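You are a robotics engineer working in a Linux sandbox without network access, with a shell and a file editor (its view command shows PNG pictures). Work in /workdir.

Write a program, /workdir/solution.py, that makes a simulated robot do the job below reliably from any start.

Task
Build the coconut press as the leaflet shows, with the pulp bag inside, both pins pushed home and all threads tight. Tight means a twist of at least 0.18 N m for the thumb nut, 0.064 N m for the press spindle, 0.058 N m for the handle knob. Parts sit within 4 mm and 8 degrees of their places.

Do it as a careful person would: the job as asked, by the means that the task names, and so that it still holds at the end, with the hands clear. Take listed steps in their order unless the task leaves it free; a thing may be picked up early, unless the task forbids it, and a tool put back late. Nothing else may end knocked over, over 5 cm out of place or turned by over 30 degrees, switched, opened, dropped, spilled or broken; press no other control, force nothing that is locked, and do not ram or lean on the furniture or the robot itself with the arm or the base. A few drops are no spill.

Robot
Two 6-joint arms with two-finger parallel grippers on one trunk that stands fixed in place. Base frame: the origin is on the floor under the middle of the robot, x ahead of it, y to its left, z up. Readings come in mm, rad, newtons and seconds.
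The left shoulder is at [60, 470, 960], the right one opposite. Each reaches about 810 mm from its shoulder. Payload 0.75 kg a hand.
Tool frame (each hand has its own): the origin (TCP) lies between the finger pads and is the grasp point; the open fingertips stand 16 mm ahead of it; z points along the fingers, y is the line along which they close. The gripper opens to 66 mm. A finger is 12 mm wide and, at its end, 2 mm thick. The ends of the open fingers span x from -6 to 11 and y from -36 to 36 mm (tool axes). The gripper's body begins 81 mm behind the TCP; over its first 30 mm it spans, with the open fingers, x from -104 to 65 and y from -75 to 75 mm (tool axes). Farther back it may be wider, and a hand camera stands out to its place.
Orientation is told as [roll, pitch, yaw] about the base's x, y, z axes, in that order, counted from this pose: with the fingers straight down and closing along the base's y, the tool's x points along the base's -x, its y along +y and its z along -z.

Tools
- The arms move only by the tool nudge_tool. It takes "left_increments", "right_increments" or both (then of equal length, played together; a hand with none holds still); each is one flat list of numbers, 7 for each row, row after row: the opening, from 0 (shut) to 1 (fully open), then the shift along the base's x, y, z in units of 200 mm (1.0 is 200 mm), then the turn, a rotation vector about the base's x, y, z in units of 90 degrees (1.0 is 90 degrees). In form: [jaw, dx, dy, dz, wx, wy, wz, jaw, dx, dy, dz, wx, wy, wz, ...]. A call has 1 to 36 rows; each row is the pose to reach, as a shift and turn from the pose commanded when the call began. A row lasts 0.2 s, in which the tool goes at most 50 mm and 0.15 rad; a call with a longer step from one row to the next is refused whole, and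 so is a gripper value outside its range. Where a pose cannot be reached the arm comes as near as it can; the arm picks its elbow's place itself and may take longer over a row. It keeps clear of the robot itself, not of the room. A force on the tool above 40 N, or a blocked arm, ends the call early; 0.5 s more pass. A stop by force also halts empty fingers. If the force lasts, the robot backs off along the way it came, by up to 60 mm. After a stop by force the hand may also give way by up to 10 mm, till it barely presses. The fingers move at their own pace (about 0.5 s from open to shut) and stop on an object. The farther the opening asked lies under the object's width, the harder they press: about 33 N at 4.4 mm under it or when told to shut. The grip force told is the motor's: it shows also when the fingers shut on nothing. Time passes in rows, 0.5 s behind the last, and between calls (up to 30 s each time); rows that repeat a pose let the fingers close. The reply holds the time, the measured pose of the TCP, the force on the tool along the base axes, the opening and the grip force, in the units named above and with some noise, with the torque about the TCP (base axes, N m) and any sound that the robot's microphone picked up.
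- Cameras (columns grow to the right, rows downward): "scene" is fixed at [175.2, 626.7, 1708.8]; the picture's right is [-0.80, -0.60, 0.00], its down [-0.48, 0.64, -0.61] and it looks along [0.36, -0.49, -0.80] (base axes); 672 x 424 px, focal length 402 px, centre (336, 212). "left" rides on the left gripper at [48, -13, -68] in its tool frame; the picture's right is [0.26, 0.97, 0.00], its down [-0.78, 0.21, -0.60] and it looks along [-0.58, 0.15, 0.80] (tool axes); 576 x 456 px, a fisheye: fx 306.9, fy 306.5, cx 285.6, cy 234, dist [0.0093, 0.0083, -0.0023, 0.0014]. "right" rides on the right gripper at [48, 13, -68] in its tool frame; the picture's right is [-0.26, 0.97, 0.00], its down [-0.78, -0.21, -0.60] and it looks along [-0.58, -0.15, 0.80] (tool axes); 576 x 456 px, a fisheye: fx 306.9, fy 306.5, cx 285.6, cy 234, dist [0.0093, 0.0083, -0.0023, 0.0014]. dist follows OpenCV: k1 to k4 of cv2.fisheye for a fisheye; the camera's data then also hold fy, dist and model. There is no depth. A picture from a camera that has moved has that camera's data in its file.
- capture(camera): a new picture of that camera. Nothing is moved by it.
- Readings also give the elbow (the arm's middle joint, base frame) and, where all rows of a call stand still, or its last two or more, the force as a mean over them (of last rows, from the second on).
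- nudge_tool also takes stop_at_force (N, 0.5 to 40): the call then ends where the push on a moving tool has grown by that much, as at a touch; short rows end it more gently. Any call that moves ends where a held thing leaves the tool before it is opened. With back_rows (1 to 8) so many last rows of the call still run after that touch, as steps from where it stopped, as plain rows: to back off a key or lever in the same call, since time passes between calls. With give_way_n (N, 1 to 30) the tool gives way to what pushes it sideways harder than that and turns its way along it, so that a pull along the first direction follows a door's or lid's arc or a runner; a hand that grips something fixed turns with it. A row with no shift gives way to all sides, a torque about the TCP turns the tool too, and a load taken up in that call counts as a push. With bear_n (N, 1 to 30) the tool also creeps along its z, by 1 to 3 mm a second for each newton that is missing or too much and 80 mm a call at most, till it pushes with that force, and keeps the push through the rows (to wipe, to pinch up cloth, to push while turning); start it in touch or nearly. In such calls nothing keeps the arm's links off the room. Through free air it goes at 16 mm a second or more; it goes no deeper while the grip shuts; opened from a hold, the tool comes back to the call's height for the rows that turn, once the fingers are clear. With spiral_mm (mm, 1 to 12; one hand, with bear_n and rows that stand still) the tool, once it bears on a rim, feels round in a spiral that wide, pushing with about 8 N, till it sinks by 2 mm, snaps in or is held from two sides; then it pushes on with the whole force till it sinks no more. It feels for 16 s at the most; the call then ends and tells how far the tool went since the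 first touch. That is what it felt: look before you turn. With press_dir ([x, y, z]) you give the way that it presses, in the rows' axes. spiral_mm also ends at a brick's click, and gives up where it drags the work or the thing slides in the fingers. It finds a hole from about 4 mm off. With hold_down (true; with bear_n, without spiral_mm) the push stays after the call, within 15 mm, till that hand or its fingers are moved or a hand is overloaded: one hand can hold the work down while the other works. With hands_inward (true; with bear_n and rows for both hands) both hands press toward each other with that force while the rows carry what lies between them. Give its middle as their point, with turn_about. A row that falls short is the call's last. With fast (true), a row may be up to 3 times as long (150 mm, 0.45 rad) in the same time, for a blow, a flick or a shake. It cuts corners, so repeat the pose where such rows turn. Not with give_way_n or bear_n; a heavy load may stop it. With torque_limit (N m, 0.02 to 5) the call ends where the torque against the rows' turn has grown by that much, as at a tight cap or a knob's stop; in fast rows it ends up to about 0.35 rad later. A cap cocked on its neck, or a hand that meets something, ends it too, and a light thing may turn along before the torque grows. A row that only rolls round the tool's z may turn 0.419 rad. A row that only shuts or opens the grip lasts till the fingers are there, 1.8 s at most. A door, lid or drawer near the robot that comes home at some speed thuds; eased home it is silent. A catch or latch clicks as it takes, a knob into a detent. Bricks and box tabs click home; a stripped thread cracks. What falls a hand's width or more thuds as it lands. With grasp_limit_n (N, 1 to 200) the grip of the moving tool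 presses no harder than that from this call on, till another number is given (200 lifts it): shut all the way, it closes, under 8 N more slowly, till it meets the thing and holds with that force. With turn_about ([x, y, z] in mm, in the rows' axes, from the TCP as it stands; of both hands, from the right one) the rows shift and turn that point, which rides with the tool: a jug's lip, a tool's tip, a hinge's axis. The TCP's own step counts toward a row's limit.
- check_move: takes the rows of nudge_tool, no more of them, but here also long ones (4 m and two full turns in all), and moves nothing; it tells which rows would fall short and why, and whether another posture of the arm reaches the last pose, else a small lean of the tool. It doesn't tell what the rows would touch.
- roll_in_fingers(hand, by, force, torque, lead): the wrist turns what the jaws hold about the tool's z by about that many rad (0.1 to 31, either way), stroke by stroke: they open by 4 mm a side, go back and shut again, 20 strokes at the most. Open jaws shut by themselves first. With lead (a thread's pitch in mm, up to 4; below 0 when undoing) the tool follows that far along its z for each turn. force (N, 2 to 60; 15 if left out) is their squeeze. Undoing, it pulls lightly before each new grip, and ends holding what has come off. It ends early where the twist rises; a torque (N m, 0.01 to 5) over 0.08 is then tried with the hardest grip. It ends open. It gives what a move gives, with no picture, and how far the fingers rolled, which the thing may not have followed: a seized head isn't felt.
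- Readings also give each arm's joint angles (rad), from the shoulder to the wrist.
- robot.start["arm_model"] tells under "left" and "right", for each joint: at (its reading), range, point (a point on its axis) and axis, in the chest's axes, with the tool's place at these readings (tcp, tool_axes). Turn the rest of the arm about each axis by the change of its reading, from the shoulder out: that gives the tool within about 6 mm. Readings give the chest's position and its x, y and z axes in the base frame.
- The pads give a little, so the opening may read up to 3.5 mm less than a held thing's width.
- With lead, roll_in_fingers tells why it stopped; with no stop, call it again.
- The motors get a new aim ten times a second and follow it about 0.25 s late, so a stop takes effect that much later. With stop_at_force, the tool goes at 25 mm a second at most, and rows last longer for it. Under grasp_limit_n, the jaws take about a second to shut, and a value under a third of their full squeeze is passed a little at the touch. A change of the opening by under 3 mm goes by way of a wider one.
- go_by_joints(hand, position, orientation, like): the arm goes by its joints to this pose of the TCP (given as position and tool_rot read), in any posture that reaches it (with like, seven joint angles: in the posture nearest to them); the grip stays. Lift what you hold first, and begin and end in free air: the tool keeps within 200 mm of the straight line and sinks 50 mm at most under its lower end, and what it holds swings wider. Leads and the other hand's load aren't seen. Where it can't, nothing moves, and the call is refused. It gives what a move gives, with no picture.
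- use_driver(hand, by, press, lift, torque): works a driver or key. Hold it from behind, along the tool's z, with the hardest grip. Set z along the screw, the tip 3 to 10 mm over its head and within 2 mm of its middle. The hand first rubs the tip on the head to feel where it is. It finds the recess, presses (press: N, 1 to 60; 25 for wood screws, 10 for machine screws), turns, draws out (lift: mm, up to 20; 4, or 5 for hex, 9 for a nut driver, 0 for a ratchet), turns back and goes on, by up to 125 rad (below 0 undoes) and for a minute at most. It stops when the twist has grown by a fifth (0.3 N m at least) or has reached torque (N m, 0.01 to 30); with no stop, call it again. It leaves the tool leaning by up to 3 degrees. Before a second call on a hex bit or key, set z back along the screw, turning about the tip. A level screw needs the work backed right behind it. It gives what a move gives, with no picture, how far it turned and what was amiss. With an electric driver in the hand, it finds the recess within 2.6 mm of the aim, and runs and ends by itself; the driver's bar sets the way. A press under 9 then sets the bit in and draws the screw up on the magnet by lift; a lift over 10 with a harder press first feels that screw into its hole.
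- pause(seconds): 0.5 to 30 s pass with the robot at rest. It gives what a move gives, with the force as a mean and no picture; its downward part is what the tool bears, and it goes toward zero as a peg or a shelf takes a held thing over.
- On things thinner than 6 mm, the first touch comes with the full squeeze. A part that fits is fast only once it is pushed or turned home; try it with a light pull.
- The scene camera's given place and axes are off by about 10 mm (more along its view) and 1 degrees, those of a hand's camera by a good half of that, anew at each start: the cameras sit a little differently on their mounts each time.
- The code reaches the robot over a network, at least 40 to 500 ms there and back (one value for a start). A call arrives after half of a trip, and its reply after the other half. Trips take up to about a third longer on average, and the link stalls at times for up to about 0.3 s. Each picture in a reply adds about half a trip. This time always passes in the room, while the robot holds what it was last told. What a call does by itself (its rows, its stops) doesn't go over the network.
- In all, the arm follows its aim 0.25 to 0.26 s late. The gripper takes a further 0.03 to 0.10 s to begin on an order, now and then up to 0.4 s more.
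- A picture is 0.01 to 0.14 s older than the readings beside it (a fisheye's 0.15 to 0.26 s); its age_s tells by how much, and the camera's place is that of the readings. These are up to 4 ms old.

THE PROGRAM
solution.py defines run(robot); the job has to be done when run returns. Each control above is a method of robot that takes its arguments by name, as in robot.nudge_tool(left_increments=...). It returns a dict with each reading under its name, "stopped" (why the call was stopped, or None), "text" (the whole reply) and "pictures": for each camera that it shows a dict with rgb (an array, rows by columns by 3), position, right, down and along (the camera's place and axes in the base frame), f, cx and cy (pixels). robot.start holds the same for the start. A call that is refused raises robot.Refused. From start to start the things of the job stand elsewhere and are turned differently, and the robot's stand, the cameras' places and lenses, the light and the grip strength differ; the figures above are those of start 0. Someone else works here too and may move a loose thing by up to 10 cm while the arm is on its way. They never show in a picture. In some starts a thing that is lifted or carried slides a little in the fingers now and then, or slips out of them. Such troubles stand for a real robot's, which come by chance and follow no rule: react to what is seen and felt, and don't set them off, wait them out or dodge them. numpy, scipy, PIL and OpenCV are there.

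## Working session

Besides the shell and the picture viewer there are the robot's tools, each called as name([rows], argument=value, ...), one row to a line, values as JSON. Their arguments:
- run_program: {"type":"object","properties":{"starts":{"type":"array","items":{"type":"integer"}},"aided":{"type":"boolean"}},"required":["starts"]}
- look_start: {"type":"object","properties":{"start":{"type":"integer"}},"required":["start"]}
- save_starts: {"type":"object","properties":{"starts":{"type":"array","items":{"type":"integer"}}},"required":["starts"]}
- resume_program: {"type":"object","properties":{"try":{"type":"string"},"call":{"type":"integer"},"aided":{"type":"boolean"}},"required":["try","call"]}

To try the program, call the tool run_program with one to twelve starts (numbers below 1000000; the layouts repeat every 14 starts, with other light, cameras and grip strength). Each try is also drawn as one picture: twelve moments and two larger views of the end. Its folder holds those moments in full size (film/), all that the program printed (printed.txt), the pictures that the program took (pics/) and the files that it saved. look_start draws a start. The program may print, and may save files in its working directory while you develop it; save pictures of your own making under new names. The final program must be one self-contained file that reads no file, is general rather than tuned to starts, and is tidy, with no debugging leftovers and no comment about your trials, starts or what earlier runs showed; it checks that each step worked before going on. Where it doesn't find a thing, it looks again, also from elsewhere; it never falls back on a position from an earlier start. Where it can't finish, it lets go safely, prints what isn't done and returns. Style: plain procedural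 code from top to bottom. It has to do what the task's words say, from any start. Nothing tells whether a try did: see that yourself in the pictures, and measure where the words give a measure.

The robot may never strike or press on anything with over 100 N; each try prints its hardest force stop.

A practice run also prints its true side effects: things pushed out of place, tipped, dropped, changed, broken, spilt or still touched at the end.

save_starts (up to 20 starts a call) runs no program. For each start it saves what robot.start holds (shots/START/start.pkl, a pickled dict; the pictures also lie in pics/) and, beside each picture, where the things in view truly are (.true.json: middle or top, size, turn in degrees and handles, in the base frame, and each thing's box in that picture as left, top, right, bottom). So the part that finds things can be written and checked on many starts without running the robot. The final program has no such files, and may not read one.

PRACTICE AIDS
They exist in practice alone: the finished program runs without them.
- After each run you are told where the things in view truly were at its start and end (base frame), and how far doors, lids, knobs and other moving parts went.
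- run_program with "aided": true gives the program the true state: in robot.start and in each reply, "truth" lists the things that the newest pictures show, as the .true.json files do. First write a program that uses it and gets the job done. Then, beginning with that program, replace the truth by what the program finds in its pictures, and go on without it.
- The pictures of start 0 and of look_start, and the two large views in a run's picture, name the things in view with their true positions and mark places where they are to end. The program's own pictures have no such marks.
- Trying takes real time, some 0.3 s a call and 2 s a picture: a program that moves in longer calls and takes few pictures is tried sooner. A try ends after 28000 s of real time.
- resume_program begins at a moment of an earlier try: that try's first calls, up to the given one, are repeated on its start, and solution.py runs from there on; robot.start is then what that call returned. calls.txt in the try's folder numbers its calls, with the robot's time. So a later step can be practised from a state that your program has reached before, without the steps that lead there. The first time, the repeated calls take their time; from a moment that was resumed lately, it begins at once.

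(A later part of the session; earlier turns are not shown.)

run_program(starts=[5,3,13], aided=true)

```text
start 5: the program ran to its end; ended at 52 s after 60 calls; force stops 0; side effects: none; picture: runs/007_start5/film.png
truly, at the start (base frame, mm): press base middle [461.0, 28.0, 775.0], turned -91.0 degrees; square column middle [526.0, -292.0, 839.0], turned -90.0 degrees; locking pin middle [351.0, -262.0, 766.0], turned -90.0 degrees; thick washer middle [488.0, -262.0, 753.0], turned -33.0 degrees; square column middle [526.0, -362.0, 839.0], turned -90.0 degrees; locking pin middle [351.0, -318.0, 766.0], turned -90.0 degrees; thick washer middle [490.0, -317.0, 753.0], turned 41.0 degrees; milk cup middle [288.0, 76.0, 756.0], turned -21.0 degrees; little sieve middle [395.0, 482.0, 752.0], turned 21.0 degrees; spouted pan middle [526.0, 415.0, 759.0], turned -170.0 degrees; drain dish middle [554.0, 244.0, 763.0], turned -90.0 degrees; perforated barrel middle [428.0, 238.0, 785.0], turned -90.0 degrees; pulp bag middle [372.0, -162.0, 777.0], turned -35.0 degrees; pressure disc middle [349.0, 347.0, 770.0], turned -81.0 degrees; cross bar middle [570.0, -315.0, 766.0], turned 90.0 degrees; turning handle middle [682.0, -279.0, 746.0], turned -51.0 degrees
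truly, at the end (base frame, mm): press base middle [431.0, 35.0, 775.0], turned -115.0 degrees; square column middle [526.0, -292.0, 839.0], turned -90.0 degrees; locking pin middle [351.0, -262.0, 766.0], turned -90.0 degrees; thick washer middle [488.0, -262.0, 753.0], turned -33.0 degrees; square column middle [526.0, -362.0, 839.0], turned -90.0 degrees; locking pin middle [351.0, -318.0, 766.0], turned -90.0 degrees; thick washer middle [490.0, -317.0, 753.0], turned 41.0 degrees; milk cup middle [288.0, 76.0, 756.0], turned -21.0 degrees; little sieve middle [395.0, 482.0, 752.0], turned 21.0 degrees; spouted pan middle [527.0, 415.0, 759.0], turned -170.0 degrees; drain dish middle [554.0, 244.0, 763.0], turned -90.0 degrees; perforated barrel middle [428.0, 238.0, 785.0], turned -90.0 degrees; pulp bag middle [372.0, -162.0, 777.0], turned -35.0 degrees; pressure disc middle [349.0, 347.0, 770.0], turned -81.0 degrees; cross bar middle [570.0, -315.0, 766.0], turned 90.0 degrees; turning handle middle [682.0, -279.0, 746.0], turned -51.0 degrees

start 3: the program ran to its end; ended at 130 s after 74 calls; force stops 0; side effects: pr column is still touched; picture: runs/007_start3/film.png
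truly, at the start (base frame, mm): press base middle [511.0, 28.0, 775.0], turned -90.0 degrees; square column middle [576.0, -292.0, 839.0], turned -90.0 degrees; locking pin middle [401.0, -262.0, 766.0], turned -90.0 degrees; thick washer middle [643.0, -270.0, 753.0], turned 51.0 degrees; square column middle [576.0, -362.0, 839.0], turned -90.0 degrees; locking pin middle [401.0, -318.0, 766.0], turned -90.0 degrees; thick washer middle [624.0, -394.0, 753.0], turned 145.0 degrees; milk cup middle [369.0, 319.0, 766.0], turned -1.0 degrees; little sieve middle [367.0, 240.0, 762.0], turned -59.0 degrees; spouted pan middle [591.0, 455.0, 759.0], turned -96.0 degrees; drain dish middle [605.0, 248.0, 763.0], turned -89.0 degrees; perforated barrel middle [479.0, 239.0, 785.0], turned -89.0 degrees; pulp bag middle [398.0, -174.0, 777.0], turned -90.0 degrees; pressure disc middle [382.0, 482.0, 766.0], turned 61.0 degrees; cross bar middle [693.0, -266.0, 760.0], turned 65.0 degrees; turning handle middle [491.0, -176.0, 756.0], turned -116.0 degrees
truly, at the end (base frame, mm): press base middle [511.0, 28.0, 775.0], turned -90.0 degrees; square column middle [406.0, -64.0, 990.0], turned 19.0 degrees; locking pin middle [401.0, -262.0, 766.0], turned -90.0 degrees; thick washer middle [643.0, -270.0, 753.0], turned 51.0 degrees; square column middle [576.0, -362.0, 839.0], turned -90.0 degrees; locking pin middle [401.0, -318.0, 766.0], turned -90.0 degrees; milk cup middle [369.0, 319.0, 766.0], turned -1.0 degrees; little sieve middle [367.0, 240.0, 762.0], turned -59.0 degrees; spouted pan middle [591.0, 455.0, 759.0], turned -96.0 degrees; drain dish middle [605.0, 248.0, 763.0], turned -89.0 degrees; perforated barrel middle [479.0, 239.0, 785.0], turned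 -89.0 degrees; pulp bag middle [398.0, -174.0, 777.0], turned -90.0 degrees; pressure disc middle [382.0, 482.0, 766.0], turned 61.0 degrees; cross bar middle [693.0, -266.0, 760.0], turned 65.0 degrees; turning handle middle [491.0, -176.0, 756.0], turned -116.0 degrees; thumb nut middle [364.0, -399.0, 757.0], turned 7.0 degrees

start 13: the program ran to its end; ended at 201 s after 102 calls; force stops 0; side effects: none; picture: runs/007_start13/film.png
truly, at the start (base frame, mm): press base middle [519.0, -39.0, 775.0], turned 0.0 degrees; square column middle [526.0, -342.0, 839.0], turned -90.0 degrees; locking pin middle [351.0, -312.0, 766.0], turned -90.0 degrees; square column middle [526.0, -412.0, 839.0], turned -90.0 degrees; locking pin middle [351.0, -368.0, 766.0], turned -90.0 degrees; thick washer middle [450.0, -584.0, 743.0], turned 170.0 degrees; milk cup middle [306.0, 266.0, 766.0], turned -83.0 degrees; little sieve middle [310.0, 71.0, 752.0], turned 44.0 degrees; spouted pan middle [554.0, 371.0, 759.0], turned 103.0 degrees; drain dish middle [554.0, 194.0, 763.0], turned -90.0 degrees; perforated barrel middle [428.0, 188.0, 785.0], turned -90.0 degrees; pulp bag middle [348.0, -224.0, 777.0], turned -90.0 degrees; pressure disc middle [298.0, 368.0, 770.0], turned 150.0 degrees; cross bar middle [672.0, -274.0, 749.0], turned 104.0 degrees; turning handle middle [602.0, -459.0, 754.0], turned 7.0 degrees; thumb nut middle [305.0, -54.0, 747.0], turned -119.0 degrees
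truly, at the end (base frame, mm): press base middle [519.0, -39.0, 775.0], turned 0.0 degrees; square column middle [526.0, -342.0, 839.0], turned -90.0 degrees; locking pin middle [351.0, -312.0, 766.0], turned -90.0 degrees; square column middle [526.0, -412.0, 839.0], turned -90.0 degrees; locking pin middle [351.0, -368.0, 766.0], turned -90.0 degrees; thick washer middle [450.0, -584.0, 743.0], turned 170.0 degrees; milk cup middle [306.0, 266.0, 766.0], turned -83.0 degrees; little sieve middle [310.0, 71.0, 752.0], turned 44.0 degrees; spouted pan middle [554.0, 371.0, 759.0], turned 103.0 degrees; drain dish middle [554.0, 194.0, 763.0], turned -90.0 degrees; perforated barrel middle [428.0, 188.0, 785.0], turned -90.0 degrees; pulp bag middle [348.0, -224.0, 777.0], turned -90.0 degrees; pressure disc middle [298.0, 368.0, 770.0], turned 150.0 degrees; cross bar middle [672.0, -274.0, 749.0], turned 104.0 degrees; turning handle middle [602.0, -459.0, 754.0], turned 7.0 degrees; thumb nut middle [305.0, -54.0, 747.0], turned -119.0 degrees
```

```bash
cd /workdir; ls; ls runs; ls dev; cat solution.py
```

```text
dev
pics
runs
shots
solution.py
start0
002_start0
003_start5
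004_start0
004_start3
004_start5
005_start0
005_start1
005_start13
005_start3
005_start5
005_start8
006_start5
007_start13
007_start3
007_start5
D.json
D13.json
D3.json
D5.json
__pycache__
boxcal.py
cal13.npy
cal3.npy
cal5.npy
cam.py
dims.py
edge.py
fit13.pkl
fit3.pkl
fit5.pkl
kin.py
models0.py
ortho.py
rob0.py
sfm.py
sfm2.py
sheet.py
tr_0_left.pkl
tr_0_right.pkl
tr_13_left.pkl
tr_13_right.pkl
tr_1_left.pkl
tr_1_right.pkl
tr_3_left.pkl
tr_3_right.pkl
tr_5_left.pkl
tr_5_right.pkl
tr_8_left.pkl
tr_8_right.pkl
import sys,os; os.environ['OMP_NUM_THREADS']='1'; sys.path.insert(0,'/workdir/dev')
from rob0 import *
def run(robot):
    b=Rob1(robot); s={323:5,288:3,349:13}[round(robot.start['left_position'][0])]
    b.setup(np.load(f'/workdir/dev/cal{s}.npy'))
    try: {5:drag,3:hand,13:fric}[s](b)
    finally: b.save()
def fric(b):
    rng=np.random.default_rng(0)
    for h,p,t in [('left',[300,400,900],0),('right',[330,-300,850],0),('right',[520,-100,870],20),('right',[560,-150,1000],50)]:
        R=ori(azim(h,p),t,20);b.jgo(h,p,R);q=ik(h,np.array(p,float),R)[0]
        for k in range(20):
            d=rng.choice([-1,1],6)*rng.uniform(0.04,0.05,6) if k%2==0 else -d
            b.send(h,[fk(h,q+d*f) for f in(.25,.5,.75,.95,1,1)]);q=q+d
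            if k%5==0: b.r=b.robot.pause(seconds=1.0);b.rep(h)
def hand(b):
    b.to('right',[450,-130,930],ori(40,0))
    b.to('left',[400,120,1010],ori(-78,70),still=3)
    for roll in (-150,-120,-90,-60,-30,0,30,60,90,120,150):
        b.to('right',[450,-130,930],ori(40,0,roll),still=3);b.cap('left')
        if roll in(-120,-30,60):
            b.grip('right',0);b.cap('left');b.grip('right',1)
    b.grip('right',0.6)
    h='right'
    R=ori(0,0);b.to(h,[576,-292,960],R);b.cap(h);b.fine(h,[576,-292,950],R);b.cap(h)
    b.fine(h,[576,-292,890],R,lin=True,step=10);b.cap(h);b.grip(h,0);b.cap(h);b.to(h,[576,-292,940],R,lin=True,step=8);b.cap(h)
    b.to('left',[400,60,900],ori(-70,70),still=3)
    for z in (960,1060):
      for roll in (-60,-20,20,60):
        b.to(h,[430,-40,z],ori(50,0,roll),still=3);b.cap('left')
    b.cap(h)
def drag(b):
    h='right';c=np.array([461,28,794.]);v=np.array([31.3,-95.6,0]);P=c+v
    R=ori(90,15);b.to('left',[300,300,1000],ori(-30,0))
    b.to(h,P+[0,0,150],R);b.fine(h,P+[0,0,40],R);b.cap(h);b.fine(h,P,R,lin=True,step=10);b.cap(h);b.grip(h,0);b.cap(h)
    for dz in (5,10,15,20,25,30,15,0):
        b.to(h,P+[0,0,dz],lin=True,step=5);b.log(b.cap('scene')['truth'][0])
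    for a in range(-5,-61,-5):
        b.to(h,c+rz(np.radians(a))@v,rz(np.radians(a))@R,lin=True,step=5);b.log(b.cap('scene')['truth'][0])
        if b.r['stopped']: break
    b.grip(h,1);b.to(h,b.aim(h)[0]+[0,0,80],lin=True)
```

```bash
cd /workdir; cat dev/kin.py dev/cam.py dev/rob0.py
```

```text
import numpy as np
from scipy.spatial.transform import Rotation as Rot
R0=np.diag([-1.,1,-1])
SH={'left':np.array([60.,470,960]),'right':np.array([60.,-470,960])}
SG={'left':-1,'right':1}
def rx(a): c,s=np.cos(a),np.sin(a); return np.array([[1,0,0],[0,c,-s],[0,s,c]])
def ry(a): c,s=np.cos(a),np.sin(a); return np.array([[c,0,s],[0,1,0],[-s,0,c]])
def rz(a): c,s=np.cos(a),np.sin(a); return np.array([[c,-s,0],[s,c,0],[0,0,1]])
def rv(w): return Rot.from_rotvec(w).as_matrix()
def lg(R): return Rot.from_matrix(R).as_rotvec()
RT=ry(np.pi/2)
def fk(h,q,full=False):
    q=np.array(q,float)
    if len(q)==7: q=q[[0,1,3,4,5,6]]
    s=SG[h]; P=[];A=[]
    R=rz(s*q[0]); p=SH[h].copy(); P.append(p);A.append(s*R[:,2])
    R=R@ry(q[1]); P.append(p);A.append(R[:,1])
    p=p+R@[60,0,300]; R=R@ry(q[2]-np.pi/2); P.append(p);A.append(R[:,1])
    p=p+R@[300,0,0]; R=R@rx(s*q[3]); P.append(p);A.append(s*R[:,0])
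    R=R@ry(q[4]); P.append(p);A.append(R[:,1])
    R=R@rx(s*q[5]); P.append(p);A.append(s*R[:,0])
    p=p+R@[199.7,0,0]
    if full: return p,R@RT,np.array(P),np.array(A)
    return p,R@RT
def ik(h,p,R):
    s=SG[h]; w=p-199.7*R[:,2]-SH[h]
    psi=np.arctan2(w[1],w[0]); r=np.hypot(w[0],w[1]); d=np.linalg.norm(w)
    a=np.hypot(60,300); b=300; off=np.arctan2(60,300)
    c=np.clip((d*d-a*a-b*b)/(2*a*b),-1,1); e=np.arccos(c)
    q2=np.pi/2-np.arctan2(w[2],r)-np.arctan2(b*np.sin(e),a+b*np.cos(e))-off
    q3=e+off
    M=(rz(psi)@ry(q2+q3-np.pi/2)).T@R@RT.T
    q5=np.arccos(np.clip(M[0,0],-1,1)); q4=np.arctan2(M[1,0],-M[2,0]); q6=np.arctan2(M[0,1],M[0,2])
    return np.array([s*psi,q2,q3,s*q4,q5,s*q6]),d
def pose(r,h): return np.array(r[h+'_position']), Rot.from_euler('xyz',r[h+'_tool_rot']).as_matrix()@R0
def ori(yaw,tilt,roll=0):
    return rz(np.radians(yaw))@ry(-np.radians(tilt))@rz(np.radians(roll))@R0
def azim(h,p): return np.degrees(np.arctan2(p[1]-SH[h][1],p[0]-SH[h][0]))
if __name__=='__main__':
    import pickle
    for s in range(3):
        d=pickle.load(open(f'/workdir/shots/{s}/start.pkl','rb'))
        for h in SH:
            q=d['arm_model'][h]['at']; p,R=fk(h,q); p1,R1=pose(d,h)
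            print(p-p1,lg(R@R1.T),ik(h,p1,R1)[0]-np.array(q)[[0,1,3,4,5,6]])
            c=d['pictures'][h]; print(R1.T@(c['position']-p1),(R1.T@c['along']).round(4),(R1.T@c['right']).round(4),c['f'],c['fy'],c['cx'],c['cy'],c['dist'])
from kin import *
import cv2
def campose(pic): return np.array(pic['position'],float), np.array([pic['right'],pic['down'],pic['along']]).T
def orth(R): u,_,v=np.linalg.svd(R); return u@v
def projc(pic,X):
    X=np.asarray(X,float)
    if 'dist' not in pic: return np.stack([pic['f']*X[...,0]/X[...,2]+pic['cx'],pic['f']*X[...,1]/X[...,2]+pic['cy']],-1)
    r=np.hypot(X[...,0],X[...,1])+1e-9; t=np.arctan2(r,X[...,2]); k=pic['dist']; t2=t*t
    s=t*(1+t2*(k[0]+t2*(k[1]+t2*(k[2]+t2*k[3]))))/r
    return np.stack([pic['f']*s*X[...,0]+pic['cx'],pic['fy']*s*X[...,1]+pic['cy']],-1)
def rays(pic,uv):
    uv=np.asarray(uv,float); x=(uv[...,0]-pic['cx'])/pic['f']; y=(uv[...,1]-pic['cy'])/pic.get('fy',pic['f'])
    if 'dist' not in pic:
        d=np.stack([x,y,np.ones_like(x)],-1); return d/np.linalg.norm(d,axis=-1,keepdims=True)
    r=np.hypot(x,y)+1e-12; t=r.copy(); k=pic['dist']
    for _ in range(6): t2=t*t; t=r/(1+t2*(k[0]+t2*(k[1]+t2*(k[2]+t2*k[3]))))
    return np.stack([np.sin(t)*x/r,np.sin(t)*y/r,np.cos(t)],-1)
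def proj(pic,P,X): return projc(pic,(np.asarray(X,float)-P[0])@P[1])
def onplane(pic,P,uv,z):
    d=rays(pic,uv)@P[1].T; return P[0]+d*((z-P[0][2])/d[...,2])[...,None]
from kin import *
import time,pickle
np.set_printoptions(precision=2,suppress=True,linewidth=200)
class Rob:
    def __init__(s,robot):
        s.robot=robot; s.r=robot.start
        if 'left_position' not in s.r: s.r=robot.pause(seconds=0.5)
        s.C={h:pose(s.r,h) for h in SH}; s.jaw={h:1. for h in SH}; s.recs=[]; s.f=open('log.txt','w'); s.moves=[]
    def log(s,*a): print(*a,file=s.f,flush=True)
    def send(s,h,path,jaw=None,**kw):
        if jaw is not None: s.jaw[h]=jaw
        for k in range(0,len(path),36):
            rows=[];C=s.C[h]; part=path[k:k+36]
            for p,R in part: rows+=[s.jaw[h],*((p-C[0])/200),*(lg(R@C[1].T)/(np.pi/2))]
            s.r=s.robot.nudge_tool(**{h+'_increments':[float(x) for x in rows]},**kw)
            s.C[h]=part[-1]; s.rep(h)
    def rep(s,h):
        r=s.r;p,R=pose(r,h);C=s.C[h]
        s.moves.append((h,C,{k:v for k,v in r.items() if k!='pictures'}))
        s.log(r['t'],h,'cmd',C[0],'e',p-C[0],np.degrees(lg(R@C[1].T)),'F',r[h+'_contact_force'],'M',r[h+'_moment'],'w',r[h+'_width'],r[h+'_gripper_force'],r['stopped'],{k:v for k,v in r.items() if not k.startswith(('left_','right_','chest','left joints','right joints')) and k not in('t','text','stopped','pictures','truth')})
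    def line(s,h,p,R,step=40):
        C=s.C[h];p=np.array(p,float);d=p-C[0]; w=lg(R@C[1].T)
        n=int(max(np.linalg.norm(d)/step,np.linalg.norm(w)/0.13))+1
        return [(C[0]+d*i/n,rv(w*i/n)@C[1]) for i in range(1,n+1)]
    def jline(s,h,p,R):
        a=ik(h,*s.C[h])[0]; b,d=ik(h,np.array(p,float),R)
        if d>605: s.log('UNREACH',d)
        n=1
        while True:
            path=[s.C[h]]+[fk(h,a+(b-a)*i/n) for i in range(1,n+1)]
            if all(np.linalg.norm(u[0]-v[0])<45 and np.linalg.norm(lg(u[1]@v[1].T))<0.145 for u,v in zip(path,path[1:])): return path[1:]
            n+=1
    def go(s,h,p,R=None,jaw=None,still=2,step=40,**kw):
        path=s.line(h,p,s.C[h][1] if R is None else R,step); s.send(h,path+[path[-1]]*still,jaw,**kw)
    def jgo(s,h,p,R,jaw=None,still=2):
        path=s.jline(h,p,R); s.send(h,path+[path[-1]]*still,jaw)
    def grip(s,h,jaw,**kw): s.send(h,[s.C[h]]*3,jaw,**kw)
    def cap(s,c):
        r=s.robot.capture(camera=c); pic=dict(r['pictures'][c]); pic['cam']=c; pic['truth']=r.get('truth'); pic['r']={k:v for k,v in s.r.items() if k not in('pictures','truth')}; pic['C']=dict(s.C)
        s.recs.append(pic); s.log('pic',len(s.recs)-1,c); return pic
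    def save(s): pickle.dump(s.recs,open('recs.pkl','wb')); pickle.dump(s.moves,open('moves.pkl','wb'))
def mintilt(h,p,dmax=590,t0=0):
    t=t0
    while ik(h,np.array(p,float),ori(azim(h,p),t))[1]>dmax and t<80: t+=1
    return t
FR=np.array([3.5,13,10,13,8,8])*1e-3
class Rob1(Rob):
    """true-frame moves with calibration and friction feed-forward"""
    def setup(s,z):
        s.X={'left':z[:12],'right':z[12:]};s.Q={};s.S={h:np.zeros(6) for h in SH};s.G={h:np.zeros(6) for h in SH}
        for h in SH:
            p,R=pose(s.r,h);p=p+[0,0,10];s.r=s.robot.go_by_joints(hand=h,position=list(p),orientation=list(Rot.from_matrix(R@R0).as_euler('xyz')));s.C[h]=(p,R);s.rep(h);s.Q[h]=ik(h,p,R)[0]
    def true(s,h): return fk(h,ik(h,*pose(s.r,h))[0]+s.X[h][6:])
    def aim(s,h): return fk(h,s.Q[h]+s.X[h][6:])
    def qsend(s,h,qs,still=1,**kw):
        path=[]
        for q in qs:
            d=q-s.Q[h];s.S[h]=np.clip(s.S[h]+d/0.0005,-1,1);s.Q[h]=q;path.append(fk(h,q+FR*s.S[h]+s.G[h]))
        s.send(h,path+[path[-1]]*still,**kw)
        if s.r['stopped']: s.C[h]=pose(s.r,h);s.Q[h]=ik(h,*s.C[h])[0]
    def to(s,h,p,R=None,step=32,lin=False,**kw):
        p0,Ra=s.aim(h);R=Ra if R is None else R;p=np.array(p,float);a=s.Q[h];b,d=ik(h,p,R);b=b-s.X[h][6:]
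        if d>603: s.log('UNREACH',d)
        n=1
        while True:
            if lin: qs=[ik(h,p0+(p-p0)*i/n,rv(lg(R@Ra.T)*i/n)@Ra)[0]-s.X[h][6:] for i in range(n+1)]
            else: qs=[a+(b-a)*i/n for i in range(n+1)]
            P=[fk(h,q) for q in qs]
            if all(np.linalg.norm(u[0]-v[0])<step and np.linalg.norm(lg(u[1]@v[1].T))<0.09 for u,v in zip(P,P[1:])): break
            n+=1
        s.qsend(h,qs[1:-1]+[qs[-2]+(qs[-1]-qs[-2])*0.8,qs[-1]],**kw)
    def fine(s,h,p,R=None,tol=0.5,**kw):
        s.to(h,p,R,**kw);p,R=s.aim(h)
        for _ in range(4):
            e=s.true(h)[0]-p;s.log('   err',e)
            if np.linalg.norm(e)<tol or s.r['stopped']: break
            q=ik(h,*pose(s.r,h))[0];tq=s.Q[h];s.G[h]=s.G[h]+(tq-q)*0.8;s.Q[h]=q;s.qsend(h,[tq])
```

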